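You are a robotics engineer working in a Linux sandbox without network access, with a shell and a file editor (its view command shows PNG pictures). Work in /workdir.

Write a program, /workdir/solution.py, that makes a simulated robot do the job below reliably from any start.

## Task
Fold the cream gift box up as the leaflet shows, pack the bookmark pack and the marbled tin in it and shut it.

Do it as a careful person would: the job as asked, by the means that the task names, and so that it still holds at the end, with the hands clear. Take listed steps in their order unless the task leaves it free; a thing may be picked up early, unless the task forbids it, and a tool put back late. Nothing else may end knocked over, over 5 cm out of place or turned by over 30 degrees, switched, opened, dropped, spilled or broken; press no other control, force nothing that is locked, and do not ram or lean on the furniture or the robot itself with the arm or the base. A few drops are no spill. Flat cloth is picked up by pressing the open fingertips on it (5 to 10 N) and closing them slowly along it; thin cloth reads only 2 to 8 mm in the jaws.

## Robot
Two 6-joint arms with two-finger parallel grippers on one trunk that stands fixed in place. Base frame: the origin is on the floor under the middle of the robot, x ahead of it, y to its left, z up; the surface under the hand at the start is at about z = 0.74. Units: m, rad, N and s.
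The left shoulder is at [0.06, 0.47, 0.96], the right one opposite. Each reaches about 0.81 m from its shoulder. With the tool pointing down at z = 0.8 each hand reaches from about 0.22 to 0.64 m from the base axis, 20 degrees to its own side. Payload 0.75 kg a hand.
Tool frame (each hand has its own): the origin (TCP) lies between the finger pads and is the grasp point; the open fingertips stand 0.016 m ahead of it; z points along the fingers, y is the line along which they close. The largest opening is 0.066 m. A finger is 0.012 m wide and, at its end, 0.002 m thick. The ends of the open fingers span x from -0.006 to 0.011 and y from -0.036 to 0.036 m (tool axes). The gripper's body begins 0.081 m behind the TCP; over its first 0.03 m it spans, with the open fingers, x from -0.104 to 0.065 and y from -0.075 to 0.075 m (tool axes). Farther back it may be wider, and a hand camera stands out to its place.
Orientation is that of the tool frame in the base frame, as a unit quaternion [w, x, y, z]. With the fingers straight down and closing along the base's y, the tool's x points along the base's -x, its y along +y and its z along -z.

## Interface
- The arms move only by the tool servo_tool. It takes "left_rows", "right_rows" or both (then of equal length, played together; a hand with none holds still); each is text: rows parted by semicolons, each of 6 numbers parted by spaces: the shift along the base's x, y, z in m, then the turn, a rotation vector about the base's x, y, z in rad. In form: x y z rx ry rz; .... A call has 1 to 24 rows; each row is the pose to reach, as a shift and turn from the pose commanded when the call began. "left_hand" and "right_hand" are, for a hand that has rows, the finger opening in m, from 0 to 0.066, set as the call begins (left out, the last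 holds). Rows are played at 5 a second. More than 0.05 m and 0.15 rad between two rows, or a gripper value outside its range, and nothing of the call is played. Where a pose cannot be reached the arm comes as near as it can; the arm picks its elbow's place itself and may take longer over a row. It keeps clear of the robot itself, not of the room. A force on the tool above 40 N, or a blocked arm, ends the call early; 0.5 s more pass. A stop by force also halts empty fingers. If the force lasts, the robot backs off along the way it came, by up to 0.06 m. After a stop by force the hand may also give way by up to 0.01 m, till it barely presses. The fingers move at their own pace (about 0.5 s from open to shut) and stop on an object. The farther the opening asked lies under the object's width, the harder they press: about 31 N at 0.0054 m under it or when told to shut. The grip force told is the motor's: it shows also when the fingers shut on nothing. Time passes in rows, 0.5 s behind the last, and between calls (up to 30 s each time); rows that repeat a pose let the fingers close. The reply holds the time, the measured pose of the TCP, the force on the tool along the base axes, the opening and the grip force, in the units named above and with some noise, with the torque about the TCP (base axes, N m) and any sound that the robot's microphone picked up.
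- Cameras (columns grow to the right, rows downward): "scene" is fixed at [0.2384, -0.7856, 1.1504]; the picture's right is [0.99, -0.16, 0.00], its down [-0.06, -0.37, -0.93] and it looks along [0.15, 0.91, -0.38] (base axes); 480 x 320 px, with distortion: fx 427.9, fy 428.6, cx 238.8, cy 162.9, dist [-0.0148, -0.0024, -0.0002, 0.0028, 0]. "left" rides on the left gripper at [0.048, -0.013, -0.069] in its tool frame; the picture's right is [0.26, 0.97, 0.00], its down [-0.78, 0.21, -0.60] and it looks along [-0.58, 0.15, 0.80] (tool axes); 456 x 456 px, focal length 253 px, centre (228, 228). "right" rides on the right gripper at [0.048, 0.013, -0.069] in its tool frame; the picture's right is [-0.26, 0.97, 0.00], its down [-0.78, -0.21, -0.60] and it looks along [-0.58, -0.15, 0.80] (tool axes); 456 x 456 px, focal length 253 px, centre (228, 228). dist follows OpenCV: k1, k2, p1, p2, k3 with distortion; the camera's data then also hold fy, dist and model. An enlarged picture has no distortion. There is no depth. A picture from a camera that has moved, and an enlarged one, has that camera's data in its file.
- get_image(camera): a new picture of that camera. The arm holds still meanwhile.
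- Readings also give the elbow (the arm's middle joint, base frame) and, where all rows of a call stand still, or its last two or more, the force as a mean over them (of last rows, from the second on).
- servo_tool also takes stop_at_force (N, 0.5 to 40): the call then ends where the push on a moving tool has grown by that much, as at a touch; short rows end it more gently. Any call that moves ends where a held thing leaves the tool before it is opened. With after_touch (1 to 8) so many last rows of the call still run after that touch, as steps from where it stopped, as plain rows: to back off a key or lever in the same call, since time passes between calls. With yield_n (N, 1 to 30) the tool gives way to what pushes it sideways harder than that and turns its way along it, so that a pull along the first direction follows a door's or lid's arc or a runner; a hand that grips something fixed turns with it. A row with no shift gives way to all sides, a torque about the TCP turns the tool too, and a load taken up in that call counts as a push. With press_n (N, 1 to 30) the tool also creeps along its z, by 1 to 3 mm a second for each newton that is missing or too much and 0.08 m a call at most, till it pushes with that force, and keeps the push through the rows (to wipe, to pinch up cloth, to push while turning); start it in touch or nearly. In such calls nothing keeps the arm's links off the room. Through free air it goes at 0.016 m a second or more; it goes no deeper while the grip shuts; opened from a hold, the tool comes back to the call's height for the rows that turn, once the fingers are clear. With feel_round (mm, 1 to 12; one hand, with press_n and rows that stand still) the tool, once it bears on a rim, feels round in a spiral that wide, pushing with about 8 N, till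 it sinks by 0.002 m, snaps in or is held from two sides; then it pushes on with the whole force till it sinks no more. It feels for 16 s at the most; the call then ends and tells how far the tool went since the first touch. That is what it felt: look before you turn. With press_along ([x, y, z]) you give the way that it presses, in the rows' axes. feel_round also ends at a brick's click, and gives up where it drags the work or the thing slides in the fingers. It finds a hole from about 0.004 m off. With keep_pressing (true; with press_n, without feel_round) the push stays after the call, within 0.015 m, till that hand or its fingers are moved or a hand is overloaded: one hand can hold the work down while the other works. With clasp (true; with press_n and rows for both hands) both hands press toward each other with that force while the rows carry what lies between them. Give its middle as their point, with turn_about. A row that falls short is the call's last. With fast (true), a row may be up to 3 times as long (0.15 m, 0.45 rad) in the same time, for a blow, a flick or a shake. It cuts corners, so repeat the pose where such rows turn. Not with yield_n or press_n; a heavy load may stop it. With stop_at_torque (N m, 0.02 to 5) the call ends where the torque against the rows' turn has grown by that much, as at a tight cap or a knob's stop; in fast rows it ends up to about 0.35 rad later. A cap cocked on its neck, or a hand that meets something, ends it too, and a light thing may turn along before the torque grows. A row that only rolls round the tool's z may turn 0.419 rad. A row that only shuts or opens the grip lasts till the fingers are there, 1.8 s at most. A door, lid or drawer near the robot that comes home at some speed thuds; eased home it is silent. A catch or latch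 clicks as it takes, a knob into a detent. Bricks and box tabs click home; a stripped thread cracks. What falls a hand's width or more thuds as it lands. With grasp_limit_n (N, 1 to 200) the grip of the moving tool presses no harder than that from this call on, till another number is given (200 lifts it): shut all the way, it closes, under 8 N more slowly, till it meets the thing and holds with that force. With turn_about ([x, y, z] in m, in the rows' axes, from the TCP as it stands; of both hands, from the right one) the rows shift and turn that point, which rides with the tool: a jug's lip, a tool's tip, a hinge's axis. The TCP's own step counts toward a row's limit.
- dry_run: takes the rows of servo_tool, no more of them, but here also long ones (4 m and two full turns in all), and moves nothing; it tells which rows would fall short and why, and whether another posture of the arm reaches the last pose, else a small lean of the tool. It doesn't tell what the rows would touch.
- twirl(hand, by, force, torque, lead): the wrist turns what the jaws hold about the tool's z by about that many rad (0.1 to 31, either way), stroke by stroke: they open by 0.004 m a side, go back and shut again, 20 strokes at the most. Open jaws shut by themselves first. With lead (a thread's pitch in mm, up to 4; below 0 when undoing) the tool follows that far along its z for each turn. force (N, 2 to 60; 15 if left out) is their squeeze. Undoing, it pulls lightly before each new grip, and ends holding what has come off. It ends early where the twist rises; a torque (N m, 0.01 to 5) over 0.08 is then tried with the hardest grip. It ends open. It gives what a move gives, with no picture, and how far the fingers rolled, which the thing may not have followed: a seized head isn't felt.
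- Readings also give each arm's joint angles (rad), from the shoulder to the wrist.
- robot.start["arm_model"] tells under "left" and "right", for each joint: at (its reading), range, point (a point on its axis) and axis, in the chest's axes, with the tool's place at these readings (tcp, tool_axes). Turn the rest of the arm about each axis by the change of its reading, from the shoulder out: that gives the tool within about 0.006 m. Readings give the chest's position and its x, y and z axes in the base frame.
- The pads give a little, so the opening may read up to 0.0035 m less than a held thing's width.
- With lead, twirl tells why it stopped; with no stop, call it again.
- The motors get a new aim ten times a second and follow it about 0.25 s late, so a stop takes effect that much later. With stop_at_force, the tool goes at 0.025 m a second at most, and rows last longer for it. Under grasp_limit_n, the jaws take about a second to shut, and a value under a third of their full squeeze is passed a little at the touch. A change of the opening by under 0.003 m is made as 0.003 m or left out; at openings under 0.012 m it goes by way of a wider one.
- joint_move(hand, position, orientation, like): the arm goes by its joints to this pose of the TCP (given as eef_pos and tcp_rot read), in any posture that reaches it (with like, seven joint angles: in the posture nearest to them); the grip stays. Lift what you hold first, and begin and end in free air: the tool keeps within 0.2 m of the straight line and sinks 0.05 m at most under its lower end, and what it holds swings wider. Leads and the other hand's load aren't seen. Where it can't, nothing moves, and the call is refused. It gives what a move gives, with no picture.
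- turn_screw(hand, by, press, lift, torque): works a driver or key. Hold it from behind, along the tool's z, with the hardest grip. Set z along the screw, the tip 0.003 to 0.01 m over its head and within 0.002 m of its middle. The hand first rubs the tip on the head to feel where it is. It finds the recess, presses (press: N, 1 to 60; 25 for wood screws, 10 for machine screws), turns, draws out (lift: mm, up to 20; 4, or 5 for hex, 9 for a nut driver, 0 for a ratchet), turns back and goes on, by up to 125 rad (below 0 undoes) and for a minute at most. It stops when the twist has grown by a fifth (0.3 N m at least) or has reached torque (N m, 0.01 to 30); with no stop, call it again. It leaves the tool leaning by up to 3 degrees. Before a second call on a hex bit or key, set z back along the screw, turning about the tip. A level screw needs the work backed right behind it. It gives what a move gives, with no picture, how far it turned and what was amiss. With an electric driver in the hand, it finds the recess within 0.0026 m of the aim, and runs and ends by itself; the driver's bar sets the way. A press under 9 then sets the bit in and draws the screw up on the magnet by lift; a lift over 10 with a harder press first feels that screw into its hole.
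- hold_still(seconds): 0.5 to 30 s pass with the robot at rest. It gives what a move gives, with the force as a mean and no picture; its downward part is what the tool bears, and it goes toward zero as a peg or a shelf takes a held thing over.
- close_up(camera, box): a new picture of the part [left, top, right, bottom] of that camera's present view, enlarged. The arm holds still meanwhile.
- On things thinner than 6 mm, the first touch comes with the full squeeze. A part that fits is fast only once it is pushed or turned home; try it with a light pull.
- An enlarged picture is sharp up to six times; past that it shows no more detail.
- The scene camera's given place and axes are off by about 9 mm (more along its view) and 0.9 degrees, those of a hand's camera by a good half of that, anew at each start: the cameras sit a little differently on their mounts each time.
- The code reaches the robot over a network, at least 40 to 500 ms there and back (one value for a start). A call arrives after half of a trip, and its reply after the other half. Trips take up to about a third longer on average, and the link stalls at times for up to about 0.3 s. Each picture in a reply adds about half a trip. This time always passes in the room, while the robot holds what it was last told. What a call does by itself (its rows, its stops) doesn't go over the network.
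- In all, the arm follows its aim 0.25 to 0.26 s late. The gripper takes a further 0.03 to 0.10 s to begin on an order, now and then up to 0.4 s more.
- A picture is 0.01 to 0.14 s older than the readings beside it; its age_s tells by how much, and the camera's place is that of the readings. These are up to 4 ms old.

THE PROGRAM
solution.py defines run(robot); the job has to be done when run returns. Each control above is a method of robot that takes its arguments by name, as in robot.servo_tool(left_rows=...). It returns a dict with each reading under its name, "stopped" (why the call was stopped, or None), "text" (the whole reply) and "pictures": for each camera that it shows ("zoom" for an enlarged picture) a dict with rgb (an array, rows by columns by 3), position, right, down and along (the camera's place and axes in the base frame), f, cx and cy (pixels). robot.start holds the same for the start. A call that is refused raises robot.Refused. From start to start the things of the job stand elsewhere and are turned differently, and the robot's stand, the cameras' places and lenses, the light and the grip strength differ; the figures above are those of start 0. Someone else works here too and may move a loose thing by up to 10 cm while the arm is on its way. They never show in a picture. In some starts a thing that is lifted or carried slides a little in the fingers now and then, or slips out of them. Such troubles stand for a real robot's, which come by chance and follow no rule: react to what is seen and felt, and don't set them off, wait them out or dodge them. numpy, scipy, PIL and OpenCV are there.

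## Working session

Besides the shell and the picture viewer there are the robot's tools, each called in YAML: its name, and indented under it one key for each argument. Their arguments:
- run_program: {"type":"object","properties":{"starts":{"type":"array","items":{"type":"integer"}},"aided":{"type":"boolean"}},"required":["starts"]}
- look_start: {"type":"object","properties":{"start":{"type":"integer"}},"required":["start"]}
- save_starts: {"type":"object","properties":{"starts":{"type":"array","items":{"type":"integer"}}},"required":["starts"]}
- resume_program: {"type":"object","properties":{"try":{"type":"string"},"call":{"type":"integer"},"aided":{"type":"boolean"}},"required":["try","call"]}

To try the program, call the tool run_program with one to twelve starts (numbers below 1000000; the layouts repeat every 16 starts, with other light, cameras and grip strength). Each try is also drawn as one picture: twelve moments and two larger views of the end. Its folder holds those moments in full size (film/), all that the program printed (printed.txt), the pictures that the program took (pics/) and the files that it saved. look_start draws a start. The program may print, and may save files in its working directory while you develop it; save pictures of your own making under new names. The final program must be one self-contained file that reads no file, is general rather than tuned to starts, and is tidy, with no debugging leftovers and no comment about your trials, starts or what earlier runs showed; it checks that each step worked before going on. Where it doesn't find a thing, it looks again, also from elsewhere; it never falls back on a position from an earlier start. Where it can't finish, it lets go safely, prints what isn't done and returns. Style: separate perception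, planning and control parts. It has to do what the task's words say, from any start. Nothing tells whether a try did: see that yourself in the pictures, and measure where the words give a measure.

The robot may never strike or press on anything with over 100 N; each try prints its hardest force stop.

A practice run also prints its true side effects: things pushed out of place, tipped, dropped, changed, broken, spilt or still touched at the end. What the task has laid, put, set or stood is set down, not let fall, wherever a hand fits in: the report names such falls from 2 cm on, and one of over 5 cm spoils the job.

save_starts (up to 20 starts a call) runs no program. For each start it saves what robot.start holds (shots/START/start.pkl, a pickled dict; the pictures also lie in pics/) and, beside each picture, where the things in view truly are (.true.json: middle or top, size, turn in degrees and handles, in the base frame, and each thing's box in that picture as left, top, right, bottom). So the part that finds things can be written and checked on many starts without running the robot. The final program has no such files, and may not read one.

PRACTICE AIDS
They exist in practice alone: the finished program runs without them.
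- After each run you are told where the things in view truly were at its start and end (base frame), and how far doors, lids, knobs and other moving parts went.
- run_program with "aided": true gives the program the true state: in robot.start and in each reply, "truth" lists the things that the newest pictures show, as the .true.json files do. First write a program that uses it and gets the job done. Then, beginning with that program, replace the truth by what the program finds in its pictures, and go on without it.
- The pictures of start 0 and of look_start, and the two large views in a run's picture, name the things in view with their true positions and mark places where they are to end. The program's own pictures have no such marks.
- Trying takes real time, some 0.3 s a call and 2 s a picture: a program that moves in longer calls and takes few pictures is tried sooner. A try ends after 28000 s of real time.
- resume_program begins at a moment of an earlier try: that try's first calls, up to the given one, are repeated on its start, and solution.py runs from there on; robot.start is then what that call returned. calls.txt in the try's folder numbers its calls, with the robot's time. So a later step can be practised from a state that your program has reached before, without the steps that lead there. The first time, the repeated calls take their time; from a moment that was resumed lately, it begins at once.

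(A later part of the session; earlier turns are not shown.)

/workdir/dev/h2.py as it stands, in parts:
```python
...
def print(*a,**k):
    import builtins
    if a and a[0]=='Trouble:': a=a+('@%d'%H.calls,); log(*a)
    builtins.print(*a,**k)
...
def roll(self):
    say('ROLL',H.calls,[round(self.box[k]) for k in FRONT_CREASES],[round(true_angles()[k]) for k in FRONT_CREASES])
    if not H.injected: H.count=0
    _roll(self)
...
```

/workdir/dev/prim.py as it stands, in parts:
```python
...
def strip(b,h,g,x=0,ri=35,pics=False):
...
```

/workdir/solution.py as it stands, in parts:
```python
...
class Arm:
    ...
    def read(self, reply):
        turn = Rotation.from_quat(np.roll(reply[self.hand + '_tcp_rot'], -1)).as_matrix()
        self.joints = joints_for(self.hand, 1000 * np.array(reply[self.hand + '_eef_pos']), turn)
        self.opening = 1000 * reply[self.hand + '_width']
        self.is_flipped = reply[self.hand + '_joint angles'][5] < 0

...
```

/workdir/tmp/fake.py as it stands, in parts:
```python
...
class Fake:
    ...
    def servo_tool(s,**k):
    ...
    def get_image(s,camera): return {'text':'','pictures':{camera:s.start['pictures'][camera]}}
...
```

```bash
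cd /workdir && sed -n 92,132p runs/085_start129/calls.txt | awk '{printf "%s %s %s | ", $1,$2,substr($4,1,3)} END{print ""}'; cat runs/087_start129/printed.txt | cut -c1-200 | head -20; head -3 runs/087_start129/calls.txt; wc -l runs/087_start129/calls.txt runs/088_start129/calls.txt; tail -25 runs/088_start129/solution.py
```

```text
92 158.8 ser | 93 160.7 ser | 94 162.0 ser | 95 163.3 ser | 96 163.4 get | 97 165.3 ser | 98 167.2 ser | 99 168.8 ser | 100 171.0 ser | 101 172.4 ser | 102 174.7 ser | 103 176.0 ser | 104 177.3 ser | 105 177.5 get | 106 179.1 ser | 107 181.0 ser | 108 182.5 ser | 109 184.5 ser | 110 185.9 ser | 111 188.2 ser | 112 189.4 ser | 113 190.7 ser | 114 190.9 get | 115 192.5 ser | 116 194.6 ser | 117 196.1 ser | 118 198.0 ser | 119 199.4 ser | 120 200.2 ser | 121 201.7 ser | 122 203.1 ser | 123 204.3 ser | 124 205.6 ser | 125 206.7 ser | 126 208.0 ser | 127 208.2 get | 128 209.8 ser | 129 211.9 ser | 130 213.4 ser | 131 215.3 ser | 132 220.8 ser | 
start stopped in row 1 (left hand): the force on the tool passed its limit at 40 N (the readings are from after the stop); the commanded pose is now the measured one [0.3636, 0.127, 0.7599] [7.3, -4.7
{'name': 'cream gift box', 'centre': [0.418, 0.129, 0.741], 'size': [0.183, 0.133, 0.003], 'yaw': -1.0, 'tilt': 0, 'foot_top_z': [0.74, 0.743]}
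Traceback (most recent call last):
  File "solution.py", line 2341, in run
    job = setup(robot, 129)
  File "solution.py", line 2336, in setup
    job.box.values[:3] = 1000 * b['middle'][0], 1000 * b['middle'][1], [v for k, v in b.items() if k.startswith('turn')][0]
                                ~^^^^^^^^^^
KeyError: 'middle'
1 0.1 s get_image
2 5.2 s servo_tool
3 6.5 s servo_tool
 135 runs/087_start129/calls.txt
 142 runs/088_start129/calls.txt
 277 total
def where(robot):
    t = robot.get_image(camera='scene')['truth']
    return [x for x in t if x['name'] == 'cream gift box'][0]

def setup(robot, n):
    import pickle
    s = robot.start
    print('start', s['stopped'], s['left_eef_pos'], s['left_ft_force'], s['left_width'], s['left_finger_force'])
    job = Job(Proxy(robot, pickle.load(open('/workdir/shots/%d/start.pkl' % n, 'rb'))))
    for arm in job.arms.values():
        arm.read(s); arm.anchor()
    b = where(robot)
    job.box.values[:3] = 1000 * b['centre'][0], 1000 * b['centre'][1], b['yaw']
    job.box.expect('near side', 90, 3)
    return job

def run(robot):
    job = setup(robot, 129)
    m = job.motion
    job.hold_down(HOLD_FRONT_WALL)
    print('held', where(robot)['centre'])
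    m.back_out('left', TABLE + 140)
    print('out', where(robot)['centre'])
    m.back_out('right', TABLE + 140)
    print('end', where(robot)['centre'])
```

```bash
cd /workdir && cat > dev/x3.py <<'E'
VARIANT = 'A'
def where(robot):
    t = robot.get_image(camera='scene')['truth']
    b = [x for x in t if x['name'] == 'cream gift box'][0]
    return b['centre'], b['yaw'], b['tilt']
def show(tag, r):
    print(tag, r['stopped'] and r['stopped'][:70], r['left_eef_pos'], r['left_ft_force'], r['left_width'], r['left_finger_force'])
    return r
def run(robot):
    r = show('start', robot.start)
    go = lambda tag, rows, **k: show(tag, robot.servo_tool(left_rows=rows, **k))
    if VARIANT == 'A':
        r = go('unload', '0 0 0.007 0 0 0')
        print(where(robot))
        r = go('ease', '-0.0017 0 0.0018 0 0 0', left_hand=r['left_width'] + .0032)
    else:
        r = go('ease', '-0.0017 0 0.007 0 0 0', left_hand=r['left_width'] + .0032)
        r = go('up', '0 0 0.002 0 0 0')
    for k in range(3):
        r = go('open', '-0.0017 0 0.0025 0 0 0', left_hand=r['left_width'] + .005, grasp_limit_n=200)
    r = go('lift', '0 0 0.01 0 0 0; 0.005 0 0.03 0 0 0; 0.01 0 0.06 0 0 0')
    print(where(robot))
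E
cp dev/x3.py solution.py
```

```text
(no output)
```

resume_program:
  try: "085_start129"
  call: 132
  aided: true

```text
start 129: the program ran to its end; ended at 229 s after 8 calls; force stops 0; side effects: keepsake is still touched; keepsake left side is still touched; picture: runs/090_start129/film.png
truly, at the start (base frame, m): cream gift box middle [0.377, 0.007, 0.741], turned -35.0 degrees; bookmark pack middle [0.484, -0.275, 0.749], turned 56.0 degrees; cream gift box inside top [0.378, 0.009, 0.743], turned -35.0 degrees; marbled tin middle [0.303, -0.23, 0.75], turned -14.0 degrees; cream gift box left back ear middle [0.335, 0.147, 0.741], turned to 0.0 degrees (shut 90.0, open 0.0); cream gift box left side middle [0.283, 0.074, 0.741], turned to 0.0 degrees (shut 90.0, open 0.0); cream gift box back wall middle [0.429, 0.081, 0.741], turned to -0.0 degrees (shut 90.0, open 0.0); cream gift box left lid wing middle [0.395, 0.213, 0.741], turned to 0.0 degrees (shut 90.0, open 0.0); cream gift box lid middle [0.478, 0.15, 0.741], turned to -0.0 degrees (shut 90.0, open 0.0); cream gift box front wall middle [0.325, -0.067, 0.741], turned to -0.0 degrees (shut 90.0, open 0.0); cream gift box wall top middle [0.309, -0.089, 0.741], turned to -0.0 degrees (shut 90.0, open 0.0); cream gift box right back ear middle [0.523, 0.014, 0.741], turned to 0.0 degrees (shut 90.0, open 0.0); cream gift box right side middle [0.471, -0.059, 0.741], turned to 0.0 degrees (shut 90.0, open 0.0); cream gift box inner wall middle [0.294, -0.11, 0.741], turned to 0.0 degrees (shut 90.0, open 0.0); cream gift box lid flap middle [0.525, 0.216, 0.741], turned to 0.0 degrees (shut 90.0, open 0.0); cream gift box right lid wing middle [0.565, 0.092, 0.741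], turned to 0.0 degrees (shut 90.0, open 0.0)
truly, at the end (base frame, m): cream gift box middle [0.424, 0.139, 0.786], turned -1.0 degrees; bookmark pack middle [0.484, -0.275, 0.749], turned 56.0 degrees; cream gift box inside top [0.424, 0.14, 0.787], turned -1.0 degrees; marbled tin middle [0.303, -0.23, 0.75], turned -14.0 degrees; cream gift box left side middle [0.344, 0.139, 0.807], turned to 118.1 degrees (shut 90.0, open 0.0); cream gift box left front ear middle [0.337, 0.048, 0.807], turned to -11.5 degrees (shut 90.0, open 0.0); cream gift box left back ear middle [0.341, 0.229, 0.812], turned to -11.5 degrees (shut 90.0, open 0.0); cream gift box front wall middle [0.423, 0.048, 0.784], turned to 0.7 degrees (shut 90.0, open 0.0); cream gift box back wall middle [0.426, 0.229, 0.788], turned to -0.9 degrees (shut 90.0, open 0.0); cream gift box wall top middle [0.422, 0.022, 0.783], turned to -0.0 degrees (shut 90.0, open 0.0); cream gift box inner wall middle [0.422, -0.005, 0.783], turned to 0.0 degrees (shut 90.0, open 0.0); cream gift box right side middle [0.539, 0.137, 0.786], turned to 0.4 degrees (shut 90.0, open 0.0); cream gift box left lid wing middle [0.323, 0.319, 0.789], turned to 0.4 degrees (shut 90.0, open 0.0); cream gift box lid middle [0.427, 0.314, 0.789], turned to -0.2 degrees (shut 90.0, open 0.0); cream gift box right front ear middle [0.538, 0.044, 0.783], turned to 0.5 degrees (shut 90.0, open 0.0); cream gift box right back ear middle [0.541, 0.226, 0.789], turned to 0.4 degrees (shut 90.0, open 0.0)
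truly, parts that move: cream gift box left back ear turns from 90 (shut) to 0 (open) degrees: 0 at the start, -26.2 to 0.2 on the way, -11.5 at the end; cream gift box left side turns from 90 (shut) to 0 (open) degrees: 0 at the start, 0 to 145.5 on the way, 118.1 at the end; cream gift box back wall turns from 90 (shut) to 0 (open) degrees: -0 at the start, -0.9 to 0.2 on the way, -0.9 at the end; cream gift box left lid wing turns from 90 (shut) to 0 (open) degrees: 0 at the start, 0 to 0.4 on the way, 0.4 at the end; cream gift box lid turns from 90 (shut) to 0 (open) degrees: -0 at the start, -0.2 to 0.1 on the way, -0.2 at the end; cream gift box front wall turns from 90 (shut) to 0 (open) degrees: -0 at the start, -0.1 to 0.7 on the way, 0.7 at the end; cream gift box wall top turns from 90 (shut) to 0 (open) degrees: -0 at the start, -0.1 to -0 on the way, -0 at the end; cream gift box right back ear turns from 90 (shut) to 0 (open) degrees: 0 at the start, 0 to 0.4 on the way, 0.4 at the end
start None [0.364, 0.1273, 0.7587] [-10.8, 8.0, 13.9] 0.0193 8.1
unload None [0.364, 0.1273, 0.7587] [-1.6, 0.5, 5.1] 0.0193 8.1
([0.417, 0.129, 0.741], -1.0, 0)
ease None [0.3636, 0.1274, 0.76] [11.8, -10.8, 3.4] 0.0229 2.2
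open None [0.3621, 0.1276, 0.7617] [12.6, -11.4, 2.8] 0.0278 0.1
open None [0.3602, 0.1281, 0.7633] [13.7, -10.8, 3.8] 0.0324 0.1
open None [0.3589, 0.1278, 0.7648] [10.7, -10.2, 1.6] 0.0369 0.0
lift None [0.3655, 0.1359, 0.8097] [1.3, -0.1, -5.7] 0.0378 1.0
([0.424, 0.139, 0.786], -1.0, 2)
```

```bash
cd /workdir && cat > dev/x3.py <<'E'
import numpy as np
from scipy.spatial.transform import Rotation
VARIANT = 'A'
def where(robot):
    t = robot.get_image(camera='scene')['truth']
    b = [x for x in t if x['name'] == 'cream gift box'][0]
    return b['centre'], b['yaw'], b['tilt']
def show(tag, r):
    print(tag, r['stopped'] and r['stopped'][:70], r['left_eef_pos'], r['left_ft_force'], r['left_width'], r['left_finger_force'])
    return r
def run(robot):
    r = show('start', robot.start)
    go = lambda tag, rows, **k: show(tag, robot.servo_tool(left_rows=rows, **k))
    if VARIANT == 'A':
        r = go('unload', '0 0 0.007 0 0 0')
        r = go('ease', '-0.0017 0 0.0018 0 0 0', left_hand=r['left_width'] + .0032)
    else:
        r = go('ease', '-0.0017 0 0.007 0 0 0', left_hand=r['left_width'] + .0032)
        r = go('up', '0 0 0.002 0 0 0')
    for k in range(3):
        r = go('open', '-0.0017 0 0.0025 0 0 0', left_hand=r['left_width'] + .005, grasp_limit_n=200)
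    R = Rotation.from_quat(np.roll(r['left_tcp_rot'], -1)).as_matrix()
    y = R[:, 1] * -np.sign(R[2, 1]); tip = y * r['left_width'] / 2 + R[:, 2] * .016
    ax = np.cross(R[:, 2], [0, 0, -1]); ax = ax / np.linalg.norm(ax) * np.radians(38)
    r = go('unroll', ';'.join('0 0 %.4f %.4f %.4f %.4f' % (.008 * k, *(ax * k)) for k in np.arange(1, 7) / 6), turn_about=list(map(float, tip)))
    print(where(robot))
    r = go('lift', '0 0 0.002 0 0 0; 0 0 0.03 0 0 0; 0 0 0.06 0 0 0', left_hand=.05)
    print(where(robot))
    robot.get_image(camera='left')
E
cp dev/x3.py solution.py
```

```text
(no output)
```

resume_program:
  try: "085_start129"
  call: 132
  aided: true

```text
start 129: the program ran to its end; ended at 231 s after 10 calls; force stops 0; side effects: none; picture: runs/091_start129/film.png
truly, at the start (base frame, m): cream gift box middle [0.377, 0.007, 0.741], turned -35.0 degrees; bookmark pack middle [0.484, -0.275, 0.749], turned 56.0 degrees; cream gift box inside top [0.378, 0.009, 0.743], turned -35.0 degrees; marbled tin middle [0.303, -0.23, 0.75], turned -14.0 degrees; cream gift box left back ear middle [0.335, 0.147, 0.741], turned to 0.0 degrees (shut 90.0, open 0.0); cream gift box left side middle [0.283, 0.074, 0.741], turned to 0.0 degrees (shut 90.0, open 0.0); cream gift box back wall middle [0.429, 0.081, 0.741], turned to -0.0 degrees (shut 90.0, open 0.0); cream gift box left lid wing middle [0.395, 0.213, 0.741], turned to 0.0 degrees (shut 90.0, open 0.0); cream gift box lid middle [0.478, 0.15, 0.741], turned to -0.0 degrees (shut 90.0, open 0.0); cream gift box front wall middle [0.325, -0.067, 0.741], turned to -0.0 degrees (shut 90.0, open 0.0); cream gift box wall top middle [0.309, -0.089, 0.741], turned to -0.0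 degrees (shut 90.0, open 0.0); cream gift box right back ear middle [0.523, 0.014, 0.741], turned to 0.0 degrees (shut 90.0, open 0.0); cream gift box right side middle [0.471, -0.059, 0.741], turned to 0.0 degrees (shut 90.0, open 0.0); cream gift box inner wall middle [0.294, -0.11, 0.741], turned to 0.0 degrees (shut 90.0, open 0.0); cream gift box lid flap middle [0.525, 0.216, 0.741], turned to 0.0 degrees (shut 90.0, open 0.0); cream gift box right lid wing middle [0.565, 0.092, 0.741], turned to 0.0 degrees (shut 90.0, open 0.0)
truly, at the end (base frame, m): cream gift box middle [0.421, 0.134, 0.741], turned -1.0 degrees; bookmark pack middle [0.484, -0.275, 0.749], turned 56.0 degrees; cream gift box inside top [0.421, 0.135, 0.743], turned -1.0 degrees; marbled tin middle [0.303, -0.23, 0.75], turned -14.0 degrees; cream gift box left side middle [0.327, 0.135, 0.765], turned to 84.9 degrees (shut 90.0, open 0.0); cream gift box left back ear middle [0.323, 0.224, 0.764], turned to -11.4 degrees (shut 90.0, open 0.0); cream gift box left front ear middle [0.32, 0.043, 0.764], turned to -11.4 degrees (shut 90.0, open 0.0); cream gift box back wall middle [0.422, 0.224, 0.742], turned to 0.0 degrees (shut 90.0, open 0.0); cream gift box front wall middle [0.42, 0.043, 0.742], turned to 0.1 degrees (shut 90.0, open 0.0); cream gift box wall top middle [0.419, 0.017, 0.742], turned to -0.1 degrees (shut 90.0, open 0.0); cream gift box inner wall middle [0.419, -0.01, 0.742], turned to 0.0 degrees (shut 90.0, open 0.0); cream gift box left lid wing middle [0.318, 0.313, 0.742], turned to 0.4 degrees (shut 90.0, open 0.0); cream gift box lid middle [0.423, 0.309, 0.742], turned to -0.1 degrees (shut 90.0, open 0.0); cream gift box right side middle [0.536, 0.132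, 0.742], turned to 0.4 degrees (shut 90.0, open 0.0); cream gift box right back ear middle [0.537, 0.222, 0.742], turned to 0.4 degrees (shut 90.0, open 0.0); cream gift box right front ear middle [0.535, 0.04, 0.742], turned to 0.2 degrees (shut 90.0, open 0.0)
truly, parts that move: cream gift box left back ear turns from 90 (shut) to 0 (open) degrees: 0 at the start, -26.2 to 0 on the way, -11.4 at the end; cream gift box left side turns from 90 (shut) to 0 (open) degrees: 0 at the start, 0 to 145.5 on the way, 84.9 at the end; cream gift box back wall turns from 90 (shut) to 0 (open) degrees: -0 at the start, -0 to 0.1 on the way, 0 at the end; cream gift box left lid wing turns from 90 (shut) to 0 (open) degrees: 0 at the start, 0 to 0.4 on the way, 0.4 at the end; cream gift box lid turns from 90 (shut) to 0 (open) degrees: -0 at the start, -0.1 to -0 on the way, -0.1 at the end; cream gift box front wall turns from 90 (shut) to 0 (open) degrees: -0 at the start, -0 to 0.1 on the way, 0.1 at the end; cream gift box wall top turns from 90 (shut) to 0 (open) degrees: -0 at the start, -0.1 to -0 on the way, -0.1 at the end; cream gift box right back ear turns from 90 (shut) to 0 (open) degrees: 0 at the start, 0 to 0.4 on the way, 0.4 at the end
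start None [0.364, 0.1273, 0.7587] [-10.8, 8.0, 13.9] 0.0193 8.1
unload None [0.364, 0.1273, 0.7587] [-1.6, 0.5, 5.1] 0.0193 8.1
ease None [0.3637, 0.1273, 0.76] [11.9, -10.8, 3.4] 0.0229 2.3
open None [0.3622, 0.1276, 0.7617] [13.8, -11.0, 3.8] 0.0278 0.0
open None [0.3604, 0.1278, 0.7635] [13.4, -11.3, 3.2] 0.0324 0.0
open None [0.3589, 0.1276, 0.7653] [12.0, -11.2, 2.4] 0.0367 0.1
unroll None [0.3427, 0.1321, 0.7618] [7.3, -8.1, -2.9] 0.0374 0.2
([0.417, 0.134, 0.741], -1.0, 0)
lift None [0.3397, 0.1363, 0.8167] [-0.2, -1.0, -5.9] 0.0504 0.0
([0.421, 0.134, 0.741], -1.0, 0)
```

```bash
cd /workdir; cat runs/091_start129/printed.txt; ls runs/091_start129/pics | tail -4
```

```text
start None [0.364, 0.1273, 0.7587] [-10.8, 8.0, 13.9] 0.0193 8.1
unload None [0.364, 0.1273, 0.7587] [-1.6, 0.5, 5.1] 0.0193 8.1
ease None [0.3637, 0.1273, 0.76] [11.9, -10.8, 3.4] 0.0229 2.3
open None [0.3622, 0.1276, 0.7617] [13.8, -11.0, 3.8] 0.0278 0.0
open None [0.3604, 0.1278, 0.7635] [13.4, -11.3, 3.2] 0.0324 0.0
open None [0.3589, 0.1276, 0.7653] [12.0, -11.2, 2.4] 0.0367 0.1
unroll None [0.3427, 0.1321, 0.7618] [7.3, -8.1, -2.9] 0.0374 0.2
([0.417, 0.134, 0.741], -1.0, 0)
lift None [0.3397, 0.1363, 0.8167] [-0.2, -1.0, -5.9] 0.0504 0.0
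([0.421, 0.134, 0.741], -1.0, 0)
172_scene.json
172_scene.png
173_left.json
173_left.png
```

```bash
cd /workdir && sed -i "s/^VARIANT = 'A'/VARIANT = 'B'/" dev/x3.py && cp dev/x3.py solution.py
```

```text
(no output)
```

resume_program:
  try: "085_start129"
  call: 132
  aided: true

```text
start 129: the program ran to its end; ended at 231 s after 10 calls; force stops 0; side effects: none; picture: runs/092_start129/film.png
truly, at the start (base frame, m): cream gift box middle [0.377, 0.007, 0.741], turned -35.0 degrees; bookmark pack middle [0.484, -0.275, 0.749], turned 56.0 degrees; cream gift box inside top [0.378, 0.009, 0.743], turned -35.0 degrees; marbled tin middle [0.303, -0.23, 0.75], turned -14.0 degrees; cream gift box left back ear middle [0.335, 0.147, 0.741], turned to 0.0 degrees (shut 90.0, open 0.0); cream gift box left side middle [0.283, 0.074, 0.741], turned to 0.0 degrees (shut 90.0, open 0.0); cream gift box back wall middle [0.429, 0.081, 0.741], turned to -0.0 degrees (shut 90.0, open 0.0); cream gift box left lid wing middle [0.395, 0.213, 0.741], turned to 0.0 degrees (shut 90.0, open 0.0); cream gift box lid middle [0.478, 0.15, 0.741], turned to -0.0 degrees (shut 90.0, open 0.0); cream gift box front wall middle [0.325, -0.067, 0.741], turned to -0.0 degrees (shut 90.0, open 0.0); cream gift box wall top middle [0.309, -0.089, 0.741], turned to -0.0 degrees (shut 90.0, open 0.0); cream gift box right back ear middle [0.523, 0.014, 0.741], turned to 0.0 degrees (shut 90.0, open 0.0); cream gift box right side middle [0.471, -0.059, 0.741], turned to 0.0 degrees (shut 90.0, open 0.0); cream gift box inner wall middle [0.294, -0.11, 0.741], turned to 0.0 degrees (shut 90.0, open 0.0); cream gift box lid flap middle [0.525, 0.216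, 0.741], turned to 0.0 degrees (shut 90.0, open 0.0); cream gift box right lid wing middle [0.565, 0.092, 0.741], turned to 0.0 degrees (shut 90.0, open 0.0)
truly, at the end (base frame, m): cream gift box middle [0.421, 0.133, 0.741], turned -1.0 degrees; bookmark pack middle [0.484, -0.275, 0.749], turned 56.0 degrees; cream gift box inside top [0.421, 0.135, 0.743], turned -1.0 degrees; marbled tin middle [0.303, -0.23, 0.75], turned -14.0 degrees; cream gift box left side middle [0.328, 0.135, 0.765], turned to 84.4 degrees (shut 90.0, open 0.0); cream gift box left back ear middle [0.324, 0.224, 0.764], turned to -10.7 degrees (shut 90.0, open 0.0); cream gift box left front ear middle [0.321, 0.043, 0.764], turned to -10.7 degrees (shut 90.0, open 0.0); cream gift box back wall middle [0.422, 0.224, 0.742], turned to 0.1 degrees (shut 90.0, open 0.0); cream gift box front wall middle [0.42, 0.043, 0.742], turned to 0.1 degrees (shut 90.0, open 0.0); cream gift box wall top middle [0.42, 0.016, 0.742], turned to -0.1 degrees (shut 90.0, open 0.0); cream gift box inner wall middle [0.42, -0.01, 0.742], turned to 0.0 degrees (shut 90.0, open 0.0); cream gift box left lid wing middle [0.319, 0.313, 0.742], turned to 0.4 degrees (shut 90.0, open 0.0); cream gift box lid middle [0.424, 0.309, 0.742], turned to -0.1 degrees (shut 90.0, open 0.0); cream gift box right side middle [0.537, 0.132, 0.742], turned to 0.4 degrees (shut 90.0, open 0.0); cream gift box right back ear middle [0.537, 0.222, 0.742], turned to 0.4 degrees (shut 90.0, open 0.0); cream gift box right front ear middle [0.535, 0.04, 0.742], turned to 0.2 degrees (shut 90.0, open 0.0)
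truly, parts that move: cream gift box left back ear turns from 90 (shut) to 0 (open) degrees: 0 at the start, -26 to 0 on the way, -10.7 at the end; cream gift box left side turns from 90 (shut) to 0 (open) degrees: 0 at the start, 0 to 145.5 on the way, 84.4 at the end; cream gift box back wall turns from 90 (shut) to 0 (open) degrees: -0 at the start, -0 to 0.1 on the way, 0.1 at the end; cream gift box left lid wing turns from 90 (shut) to 0 (open) degrees: 0 at the start, 0 to 0.4 on the way, 0.4 at the end; cream gift box lid turns from 90 (shut) to 0 (open) degrees: -0 at the start, -0.1 to -0 on the way, -0.1 at the end; cream gift box front wall turns from 90 (shut) to 0 (open) degrees: -0 at the start, -0 to 0.1 on the way, 0.1 at the end; cream gift box wall top turns from 90 (shut) to 0 (open) degrees: -0 at the start, -0.1 to -0 on the way, -0.1 at the end; cream gift box right back ear turns from 90 (shut) to 0 (open) degrees: 0 at the start, 0 to 0.4 on the way, 0.4 at the end
start None [0.364, 0.1273, 0.7587] [-10.8, 8.0, 13.9] 0.0193 8.1
ease None [0.363, 0.1276, 0.7596] [11.3, -10.0, 5.3] 0.0226 0.1
up None [0.363, 0.1276, 0.7597] [8.3, -8.0, 4.6] 0.0228 0.1
open None [0.3614, 0.1276, 0.7614] [13.1, -10.8, 3.3] 0.0274 0.1
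open None [0.36, 0.1279, 0.7634] [13.4, -10.8, 3.1] 0.0321 0.0
open None [0.358, 0.1279, 0.7649] [12.0, -10.7, 2.2] 0.0367 0.1
unroll None [0.3426, 0.1325, 0.7618] [6.6, -8.2, -3.2] 0.0372 0.1
([0.417, 0.134, 0.741], -1.0, 0)
lift None [0.3403, 0.1368, 0.817] [0.2, 0.2, -5.7] 0.0503 0.0
([0.421, 0.133, 0.741], -1.0, 0)
```

```bash
cd /workdir && python3 - <<'E'
s=open('dev/x3.py').read()
s=s.replace("VARIANT = 'B'","VARIANT = 'C'").replace("""    else:
        r = go('ease'""","""    elif VARIANT == 'C':
        r = go('unload', '0 0 0.007 0 0 0')
    else:
        r = go('ease'""")
open('dev/x3.py','w').write(s); open('solution.py','w').write(s)
E
```

```text
(no output)
```

resume_program:
  try: "085_start129"
  call: 133
  aided: true

```text
start 129: the program ran to its end; ended at 230 s after 9 calls; force stops 0; side effects: none; picture: runs/093_start129/film.png
truly, at the start (base frame, m): cream gift box middle [0.377, 0.007, 0.741], turned -35.0 degrees; bookmark pack middle [0.484, -0.275, 0.749], turned 56.0 degrees; cream gift box inside top [0.378, 0.009, 0.743], turned -35.0 degrees; marbled tin middle [0.303, -0.23, 0.75], turned -14.0 degrees; cream gift box left back ear middle [0.335, 0.147, 0.741], turned to 0.0 degrees (shut 90.0, open 0.0); cream gift box left side middle [0.283, 0.074, 0.741], turned to 0.0 degrees (shut 90.0, open 0.0); cream gift box back wall middle [0.429, 0.081, 0.741], turned to -0.0 degrees (shut 90.0, open 0.0); cream gift box left lid wing middle [0.395, 0.213, 0.741], turned to 0.0 degrees (shut 90.0, open 0.0); cream gift box lid middle [0.478, 0.15, 0.741], turned to -0.0 degrees (shut 90.0, open 0.0); cream gift box front wall middle [0.325, -0.067, 0.741], turned to -0.0 degrees (shut 90.0, open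 0.0); cream gift box wall top middle [0.309, -0.089, 0.741], turned to -0.0 degrees (shut 90.0, open 0.0); cream gift box right back ear middle [0.523, 0.014, 0.741], turned to 0.0 degrees (shut 90.0, open 0.0); cream gift box right side middle [0.471, -0.059, 0.741], turned to 0.0 degrees (shut 90.0, open 0.0); cream gift box inner wall middle [0.294, -0.11, 0.741], turned to 0.0 degrees (shut 90.0, open 0.0); cream gift box lid flap middle [0.525, 0.216, 0.741], turned to 0.0 degrees (shut 90.0, open 0.0); cream gift box right lid wing middle [0.565, 0.092, 0.741], turned to 0.0 degrees (shut 90.0, open 0.0)
truly, at the end (base frame, m): cream gift box middle [0.423, 0.133, 0.741], turned 0.0 degrees; bookmark pack middle [0.484, -0.275, 0.749], turned 56.0 degrees; cream gift box inside top [0.423, 0.134, 0.743], turned 0.0 degrees; marbled tin middle [0.303, -0.23, 0.75], turned -14.0 degrees; cream gift box left side middle [0.33, 0.133, 0.765], turned to 85.5 degrees (shut 90.0, open 0.0); cream gift box left back ear middle [0.325, 0.222, 0.764], turned to -11.7 degrees (shut 90.0, open 0.0); cream gift box left front ear middle [0.323, 0.042, 0.764], turned to -11.7 degrees (shut 90.0, open 0.0); cream gift box back wall middle [0.424, 0.223, 0.741], turned to 0.0 degrees (shut 90.0, open 0.0); cream gift box front wall middle [0.423, 0.042, 0.742], turned to 0.1 degrees (shut 90.0, open 0.0); cream gift box wall top middle [0.422, 0.015, 0.742], turned to -0.1 degrees (shut 90.0, open 0.0); cream gift box inner wall middle [0.422, -0.011, 0.742], turned to 0.0 degrees (shut 90.0, open 0.0); cream gift box left lid wing middle [0.32, 0.312, 0.742], turned to 0.4 degrees (shut 90.0, open 0.0); cream gift box lid middle [0.425, 0.308, 0.742], turned to -0.0 degrees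 (shut 90.0, open 0.0); cream gift box right side middle [0.539, 0.132, 0.742], turned to 0.4 degrees (shut 90.0, open 0.0); cream gift box right back ear middle [0.539, 0.221, 0.742], turned to 0.3 degrees (shut 90.0, open 0.0); cream gift box right front ear middle [0.538, 0.039, 0.742], turned to 0.2 degrees (shut 90.0, open 0.0)
truly, parts that move: cream gift box left back ear turns from 90 (shut) to 0 (open) degrees: 0 at the start, -26.5 to 0 on the way, -11.7 at the end; cream gift box left side turns from 90 (shut) to 0 (open) degrees: 0 at the start, 0 to 145.6 on the way, 85.5 at the end; cream gift box back wall turns from 90 (shut) to 0 (open) degrees: -0 at the start, -0 to 0.1 on the way, 0 at the end; cream gift box left lid wing turns from 90 (shut) to 0 (open) degrees: 0 at the start, 0 to 0.4 on the way, 0.4 at the end; cream gift box lid turns from 90 (shut) to 0 (open) degrees: -0 at the start, -0.1 to -0 on the way, -0 at the end; cream gift box front wall turns from 90 (shut) to 0 (open) degrees: -0 at the start, -0 to 0.1 on the way, 0.1 at the end; cream gift box wall top turns from 90 (shut) to 0 (open) degrees: -0 at the start, -0.1 to -0 on the way, -0.1 at the end; cream gift box right back ear turns from 90 (shut) to 0 (open) degrees: 0 at the start, 0 to 0.3 on the way, 0.3 at the end
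start None [0.364, 0.1273, 0.7587] [-10.3, 7.6, 13.8] 0.0193 8.0
unload None [0.364, 0.1273, 0.7587] [-3.5, 2.1, 6.2] 0.0193 8.0
open None [0.3634, 0.1276, 0.76] [9.7, -9.6, 1.7] 0.0229 2.9
open None [0.3617, 0.1279, 0.7617] [14.6, -11.4, 3.5] 0.0278 0.0
open None [0.3604, 0.1278, 0.7634] [11.0, -9.7, 3.0] 0.0321 0.0
unroll None [0.3441, 0.1312, 0.7615] [7.0, -8.9, -2.2] 0.033 0.6
([0.418, 0.133, 0.741], -1.0, 0)
lift None [0.3428, 0.1366, 0.8157] [0.5, -0.3, -5.5] 0.0499 0.0
([0.423, 0.133, 0.741], 0.0, 0)
```

resume_program:
  try: "085_start129"
  call: 134
  aided: true

```text
start 129: the program ran to its end; ended at 230 s after 9 calls; force stops 1, the hardest at 40 N; side effects: none; picture: runs/094_start129/film.png
truly, at the start (base frame, m): cream gift box middle [0.377, 0.007, 0.741], turned -35.0 degrees; bookmark pack middle [0.484, -0.275, 0.749], turned 56.0 degrees; cream gift box inside top [0.378, 0.009, 0.743], turned -35.0 degrees; marbled tin middle [0.303, -0.23, 0.75], turned -14.0 degrees; cream gift box left back ear middle [0.335, 0.147, 0.741], turned to 0.0 degrees (shut 90.0, open 0.0); cream gift box left side middle [0.283, 0.074, 0.741], turned to 0.0 degrees (shut 90.0, open 0.0); cream gift box back wall middle [0.429, 0.081, 0.741], turned to -0.0 degrees (shut 90.0, open 0.0); cream gift box left lid wing middle [0.395, 0.213, 0.741], turned to 0.0 degrees (shut 90.0, open 0.0); cream gift box lid middle [0.478, 0.15, 0.741], turned to -0.0 degrees (shut 90.0, open 0.0); cream gift box front wall middle [0.325, -0.067, 0.741], turned to -0.0 degrees (shut 90.0, open 0.0); cream gift box wall top middle [0.309, -0.089, 0.741], turned to -0.0 degrees (shut 90.0, open 0.0); cream gift box right back ear middle [0.523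, 0.014, 0.741], turned to 0.0 degrees (shut 90.0, open 0.0); cream gift box right side middle [0.471, -0.059, 0.741], turned to 0.0 degrees (shut 90.0, open 0.0); cream gift box inner wall middle [0.294, -0.11, 0.741], turned to 0.0 degrees (shut 90.0, open 0.0); cream gift box lid flap middle [0.525, 0.216, 0.741], turned to 0.0 degrees (shut 90.0, open 0.0); cream gift box right lid wing middle [0.565, 0.092, 0.741], turned to 0.0 degrees (shut 90.0, open 0.0)
truly, at the end (base frame, m): cream gift box middle [0.418, 0.131, 0.742], turned -1.0 degrees; bookmark pack middle [0.484, -0.275, 0.749], turned 56.0 degrees; cream gift box inside top [0.418, 0.133, 0.743], turned -1.0 degrees; marbled tin middle [0.303, -0.23, 0.75], turned -14.0 degrees; cream gift box left side middle [0.324, 0.133, 0.765], turned to 85.0 degrees (shut 90.0, open 0.0); cream gift box left back ear middle [0.32, 0.222, 0.764], turned to -11.4 degrees (shut 90.0, open 0.0); cream gift box left front ear middle [0.317, 0.041, 0.764], turned to -11.4 degrees (shut 90.0, open 0.0); cream gift box back wall middle [0.419, 0.222, 0.742], turned to -0.0 degrees (shut 90.0, open 0.0); cream gift box front wall middle [0.417, 0.041, 0.742], turned to 0.0 degrees (shut 90.0, open 0.0); cream gift box wall top middle [0.416, 0.014, 0.742], turned to -0.1 degrees (shut 90.0, open 0.0); cream gift box inner wall middle [0.416, -0.012, 0.742], turned to 0.0 degrees (shut 90.0, open 0.0); cream gift box left lid wing middle [0.316, 0.311, 0.742], turned to 0.7 degrees (shut 90.0, open 0.0); cream gift box lid middle [0.42, 0.307, 0.741], turned to 0.0 degrees (shut 90.0, open 0.0); cream gift box right side middle [0.533, 0.13, 0.742], turned to 0.3 degrees (shut 90.0, open 0.0); cream gift box right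 back ear middle [0.534, 0.22, 0.742], turned to 0.2 degrees (shut 90.0, open 0.0); cream gift box right front ear middle [0.532, 0.037, 0.742], turned to 0.1 degrees (shut 90.0, open 0.0)
truly, parts that move: cream gift box left back ear turns from 90 (shut) to 0 (open) degrees: 0 at the start, -12.1 to 0 on the way, -11.4 at the end; cream gift box left side turns from 90 (shut) to 0 (open) degrees: 0 at the start, 0 to 138.9 on the way, 85 at the end; cream gift box back wall turns from 90 (shut) to 0 (open) degrees: -0 at the start, -0.2 to 0.1 on the way, -0 at the end; cream gift box left lid wing turns from 90 (shut) to 0 (open) degrees: 0 at the start, 0 to 0.7 on the way, 0.7 at the end; cream gift box lid turns from 90 (shut) to 0 (open) degrees: -0 at the start, -0.1 to -0 on the way, 0 at the end; cream gift box front wall turns from 90 (shut) to 0 (open) degrees: -0 at the start, -0 to 0.3 on the way, 0 at the end; cream gift box wall top turns from 90 (shut) to 0 (open) degrees: -0 at the start, -0.1 to -0 on the way, -0.1 at the end; cream gift box right back ear turns from 90 (shut) to 0 (open) degrees: 0 at the start, 0 to 0.2 on the way, 0.2 at the end
start stopped in row 1 (left hand): the force on the tool passed its limit a [0.3636, 0.127, 0.7599] [7.3, -4.7, 1.3] 0.0229 1.6
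unload None [0.3621, 0.1281, 0.7602] [15.3, -11.2, -6.2] 0.0232 2.8
open None [0.361, 0.1281, 0.762] [15.7, -11.9, -0.2] 0.0286 1.9
open None [0.3596, 0.1289, 0.7639] [15.5, -11.6, -6.5] 0.0339 1.2
open None [0.3585, 0.1291, 0.7661] [15.7, -10.9, -0.8] 0.0391 0.7
unroll None [0.3421, 0.1285, 0.7713] [6.9, -7.8, -4.9] 0.0389 0.3
([0.418, 0.131, 0.742], -1.0, 0)
lift None [0.3409, 0.131, 0.8299] [0.1, -0.1, -5.4] 0.0499 0.0
([0.418, 0.131, 0.742], -1.0, 0)
```

```bash
cd /workdir && rm -r src && cp -r src_085 src && cp tmp/solution_085.py solution.py && grep -n "class Aim" -A52 src/a_geometry.py; grep -n "def hand_turn" -A10 src/a_geometry.py; grep -n "def trace" -A10 src/g_skills.py; grep -n "def take" -A48 src/i_job.py; cat dev/x1.py; cat runs/074_start85/printed.txt | head -4 | cut -c1-200
```

```text
149:class Aim(namedtuple('Aim', 'tip turn force torque')):
150-    """A goal for a hand: the point between the fingertips, the tool's axes, and the force
151-    and the torque about the TCP (N m) that the hand is to exert there."""
152-
153-    @property
154-    def tcp(self):
155-        return self.tip - self.turn @ TIP
156-
157-    def shifted(self, shift):
158-        return self._replace(tip=self.tip + shift)
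159-
160-    def raised(self, height):
161-        return aim(self.tip + height * UP, self.turn)
162-
163-    def at(self, spot):
164-        axes, origin = frame_of(spot)
165-        return Aim(axes @ self.tip + origin, axes @ self.turn, axes @ self.force, axes @ self.torque)
166-
167-    def toward(self, other, part):
168-        turn = rotation(rotvec(other.turn @ self.turn.T) * part) @ self.turn
169-        mix = lambda a, b: a + (b - a) * part
170-        return Aim(mix(self.tip, other.tip), turn, mix(self.force, other.force),
171-                   mix(self.torque, other.torque))
172-
173-
174-def aim(point, turn, finger=0., push=(0, 0, 0)):
175-    """Puts on `point` the fingertip that lies `finger` off the middle, along the closing axis."""
176-    push = np.asarray(push, float)
177-    lever = turn @ (TIP + [0, finger, 0]) / 1000
178-    return Aim(np.asarray(point, float) - finger * turn[:, 1], turn, push, np.cross(lever, push))
179-
180-
181-def aim_of_tool(tcp, turn):
182-    return aim(tcp + turn @ TIP, turn)
183-
184-
137:def hand_turn(closing, lean=(0, 0)):
138-    """Fingers down and closing along a level direction, the wrist leaning over by `lean`."""
139-    across = np.array([closing[0], closing[1], 0.])
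140-    upright = np.stack([np.cross(across, -UP), across, -UP], 1)
141-    return rotation(np.cross(UP, [lean[0], lean[1], 0.]) * DEG) @ upright
142-
143-
144-def leaning_turn(way, lean):
145-    """Fingers closing along the heading `way`, the wrist leaning across it."""
146-    return hand_turn(heading(way), lean * heading(way + 90))
147-
27:    def trace(self, hand, aims, opening=None, thing=None, **settings):
28-        """Moves a hand through aims that are given in the frame of the box, or of `thing`."""
29-        thing = thing or self.box
30-        thing.doubts[:3] = np.maximum(thing.doubts[:3], TOUCHED)
31-        self.motion.move({hand: [goal.at(thing.spot) for goal in aims]}, {hand: opening}, **settings)
32-
33-    def park(self, hand):
34-        if np.linalg.norm(self.arms[hand].goal.tip - parked(hand).tip) > 5:
35-            self.travel(hand, parked(hand))
36-
37-    def viewpoints(self, hand, target, distances, count, near=None, slant=0.):
126:    def take(self, step, tries=8):
127-        """Tells whether the step was done."""
128-        for attempt in range(tries):
129-            try:
130-                if attempt:
131-                    self.recover()
132-                step()
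133-                return True
134-            except Trouble as trouble:
135-                print('Trouble:', trouble)
136-        return False
137-
138-
139-def run(robot):
140-    job = Job(robot)
141-    steps = job.steps()
142-    while steps and job.take(steps[0][1]):
143-        steps.pop(0)
144-    job.take(job.recover)
145-    print('Not done: ' + ', '.join(name for name, _ in steps) if steps else 'The box is folded, packed and shut.')


class Proxy:
    def __init__(self, robot, start):
        self._r, self.start, self.Refused = robot, start, robot.Refused
    def __getattr__(self, name):
        def call(**kw):
            r = getattr(self._r, name)(**kw)
            if name == 'servo_tool':
                h = 'left' if 'left_rows' in kw else 'right'
                print(h[0], r[h + '_eef_pos'], r[h + '_ft_force'], 'w%.1f' % (1000 * r[h + '_width']), 'g', r[h + '_finger_force'], (r['stopped'] or '')[:60])
            return r
        return call

def where(robot):
    t = robot.get_image(camera='scene')['truth']
    return [x for x in t if x['name'] == 'cream gift box'][0]

def setup(robot, n):
    import pickle
    s = robot.start
    print('start', s['stopped'], s['left_eef_pos'], s['left_ft_force'], s['left_width'], s['left_finger_force'])
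    job = Job(Proxy(robot, pickle.load(open('/workdir/shots/%d/start.pkl' % n, 'rb'))))
    for arm in job.arms.values():
        arm.read(s); arm.anchor()
    b = where(robot)
    job.box.values[:3] = 1000 * b['centre'][0], 1000 * b['centre'][1], b['yaw']
    job.box.expect('near side', 90, 3)
    return job
Trouble: stopped in row 1 (left hand): the force on the tool passed its limit at 40 N (the readings are from after the stop); the commanded pose is now the measured one
Trouble: the box cannot be made out
Trouble: the box cannot be made out
Trouble: the box cannot be made out
```

```bash
cd /workdir && grep -n "def recover" -A24 src/*.py | cut -d- -f3- | cut -c1-140; grep -n "back_out" src/*.py; python3 - <<'E'
import re
for run in ('074_start85',):
    L=[l.split() for l in open('/workdir/runs/%s/calls.txt'%run) if l.strip()]
    # print the last 110 calls before the long series of looks
    t=[float(l[1]) for l in L]; print(len(L))
    out=[]
    for i in range(1,len(L)):
        out.append('%s:%s%.1f'%(L[i][0],L[i][3][0],t[i]-t[i-1]))
    idx=[i for i in range(1,len(L)) if t[i]-t[i-1]>5 and L[i][3][0]=='s']
    print([(L[i][0],round(t[i]-t[i-1],1)) for i in idx])
E
grep -h "STOP" runs/07[5-9]*/log.txt runs/08[0-4]*/log.txt 2>/dev/null | grep -v "left the tool" | wc -l; grep "STOP" runs/07[5-9]*/log.txt runs/08[0-4]*/log.txt | grep -v "left the tool" | cut -c1-110
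```

```text
src/i_job.py:116:    def recover(self):
        """Gets both hands clear of the work, which may go along with them. The lower hand may be
        holding it down, and leaves last."""
        self.box.doubts[:3] = DRAGGED
        for hand in sorted(HANDS, key=lambda hand: -self.arms[hand].pose.tip[2]):
            self.motion.back_out(hand, max(self.floor, TABLE + 140))
        for hand in HANDS:
            self.motion.unflip(hand)
            self.park(hand)

    def take(self, step, tries=8):
        """Tells whether the step was done."""
        for attempt in range(tries):
            try:
                if attempt:
                    self.recover()
                step()
                return True
            except Trouble as trouble:
                print('Trouble:', trouble)
        return False


def run(robot):
    job = Job(robot)
src/e_control.py:228:    def back_out(self, hand, floor):
src/i_job.py:121:            self.motion.back_out(hand, max(self.floor, TABLE + 140))
460
[('2', 5.7), ('48', 9.7), ('61', 5.5), ('104', 5.1), ('138', 5.5), ('179', 5.5), ('235', 5.4), ('281', 14.6), ('317', 14.3), ('334', 5.5), ('348', 6.9), ('351', 8.5), ('354', 11.2), ('357', 9.0), ('365', 6.3), ('368', 8.1), ('371', 10.7), ('374', 7.7), ('382', 6.3), ('385', 7.3), ('388', 10.7), ('391', 8.3), ('399', 6.7), ('402', 7.7), ('405', 10.9), ('408', 8.9), ('416', 6.4), ('419', 7.9), ('422', 10.4), ('425', 8.6), ('433', 6.0), ('436', 7.3), ('439', 9.8), ('442', 7.3), ('450', 5.7), ('453', 6.9), ('456', 9.3), ('459', 7.3)]
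25
runs/075_start90/log.txt:STOP 360 row 2 (right hand):  40 N (the readings are from after the stop); 
runs/077_start100/log.txt:STOP 506 row 1 (right hand):  40 N (the readings are from after the stop); 
runs/077_start100/log.txt:STOP 565 row 2 (right hand):  40 N (the readings are from after the stop); 
runs/077_start103/log.txt:STOP 188 row 2 (left hand):  40 N (the readings are from after the stop); 
runs/077_start105/log.txt:STOP 354 row 2 (right hand):  42 N (the readings are from after the stop); 
runs/077_start105/log.txt:STOP 444 row 8 (right hand):  41 N (the readings are from after the stop); 
runs/077_start105/log.txt:STOP 495 row 2 (right hand):  40 N (the readings are from after the stop); 
runs/077_start105/log.txt:STOP 546 row 2 (right hand):  40 N (the readings are from after the stop); 
runs/077_start105/log.txt:STOP 597 row 2 (right hand):  40 N (the readings are from after the stop); 
runs/077_start105/log.txt:STOP 648 row 2 (right hand):  40 N (the readings are from after the stop); 
runs/077_start97/log.txt:STOP 91 row 5 (left hand):  40 N (the readings are from after the stop); 
runs/077_start98/log.txt:STOP 369 row 2 (right hand):  47 N (the readings are from after the stop); 
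runs/077_start98/log.txt:STOP 421 row 2 (right hand):  49 N (the readings are from after the stop); 
runs/077_start98/log.txt:STOP 481 row 2 (right hand):  40 N (the readings are from after the stop); 
runs/077_start98/log.txt:STOP 533 row 2 (right hand):  50 N (the readings are from after the stop); 
runs/077_start98/log.txt:STOP 585 row 2 (right hand):  49 N (the readings are from after the stop); 
runs/077_start98/log.txt:STOP 636 row 2 (right hand):  40 N (the readings are from after the stop); 
runs/077_start98/log.txt:STOP 689 row 6 (right hand):  44 N (the readings are from after the stop); 
runs/077_start99/log.txt:STOP 438 row 8 (right hand):  46 N (the readings are from after the stop); 
runs/077_start99/log.txt:STOP 670 row 2 (right hand):  40 N (the readings are from after the stop); 
runs/077_start99/log.txt:STOP 722 row 2 (right hand):  52 N (the readings are from after the stop); 
runs/078_start105/log.txt:STOP 242 row 5 (left hand):  40 N (the readings are from after the stop); 
runs/078_start106/log.txt:STOP 459 row 2 (right hand):  40 N (the readings are from after the stop); 
runs/078_start98/log.txt:STOP 375 row 4 (right hand):  40 N (the readings are from after the stop); 
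runs/079_start104/log.txt:STOP 319 row 3 (right hand):  40 N (the readings are from after the stop); 
```

```bash
cd /workdir && cat runs/088_start129/printed.txt | cut -c1-160; cat runs/094_start129/printed.txt | cut -c1-60 | head -1; grep -n "^TIP" src/a_geometry.py
```

```text
start stopped in row 1 (left hand): the force on the tool passed its limit at 40 N (the readings are from after the stop); the commanded pose is now the measure
r [0.4113, 0.0145, 0.7876] [-6.5, -6.6, 3.6] w60.0 g 0.2 
r [0.4122, 0.0159, 0.7681] [-8.0, -6.7, 8.7] w60.0 g 0.0 
r [0.4179, 0.0216, 0.7675] [-6.2, -5.1, 24.2] w60.3 g 1.0 
held [0.42, 0.132, 0.742]
l [0.3651, 0.13, 0.7621] [17.8, -13.5, -14.3] w23.8 g 5.1 
l [0.381, 0.1209, 0.7943] [-23.6, 15.8, 1.7] w37.9 g 0.0 
l [0.3826, 0.1218, 0.8059] [7.8, -4.1, -0.4] w37.4 g 1.0 stopped in row 4 (left hand): the force on the tool passed i
Traceback (most recent call last):
  File "solution.py", line 2345, in run
    m.back_out('left', TABLE + 140)
    ~~~~~~~~~~^^^^^^^^^^^^^^^^^^^^^
  File "solution.py", line 1541, in back_out
    self.rise(hand, floor - TABLE)
    ~~~~~~~~~^^^^^^^^^^^^^^^^^^^^^
  File "solution.py", line 1531, in rise
    self.move({hand: [goal.raised(6), goal.raised(max(12, TABLE + height - goal.tip[2]))]})
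    ~~~~~~~~~^^^^^^^^^^^^^^^^^^^^^^^^^^^^^^^^^^^^^^^^^^^^^^^^^^^^^^^^^^^^^^^^^^^^^^^^^^^^^^
  File "solution.py", line 1464, in move
    steps = self._play(steps, settings, carrying)
  File "solution.py", line 1490, in _play
    return self._resume(steps[owners[row]:], reply['stopped'], carrying)
           ~~~~~~~~~~~~^^^^^^^^^^^^^^^^^^^^^^^^^^^^^^^^^^^^^^^^^^^^^^^^^
  File "solution.py", line 1504, in _resume
    raise Trouble(stop)
<run_path>.Trouble: stopped in row 4 (left hand): the force on the tool passed its limit at 40 N (the readings are from after the stop); the commanded pose is n
start stopped in row 1 (left hand): the force on the tool pa
38:TIP = np.array([2.5, 0., 16.])  # between the fingertips, in the tool frame
```

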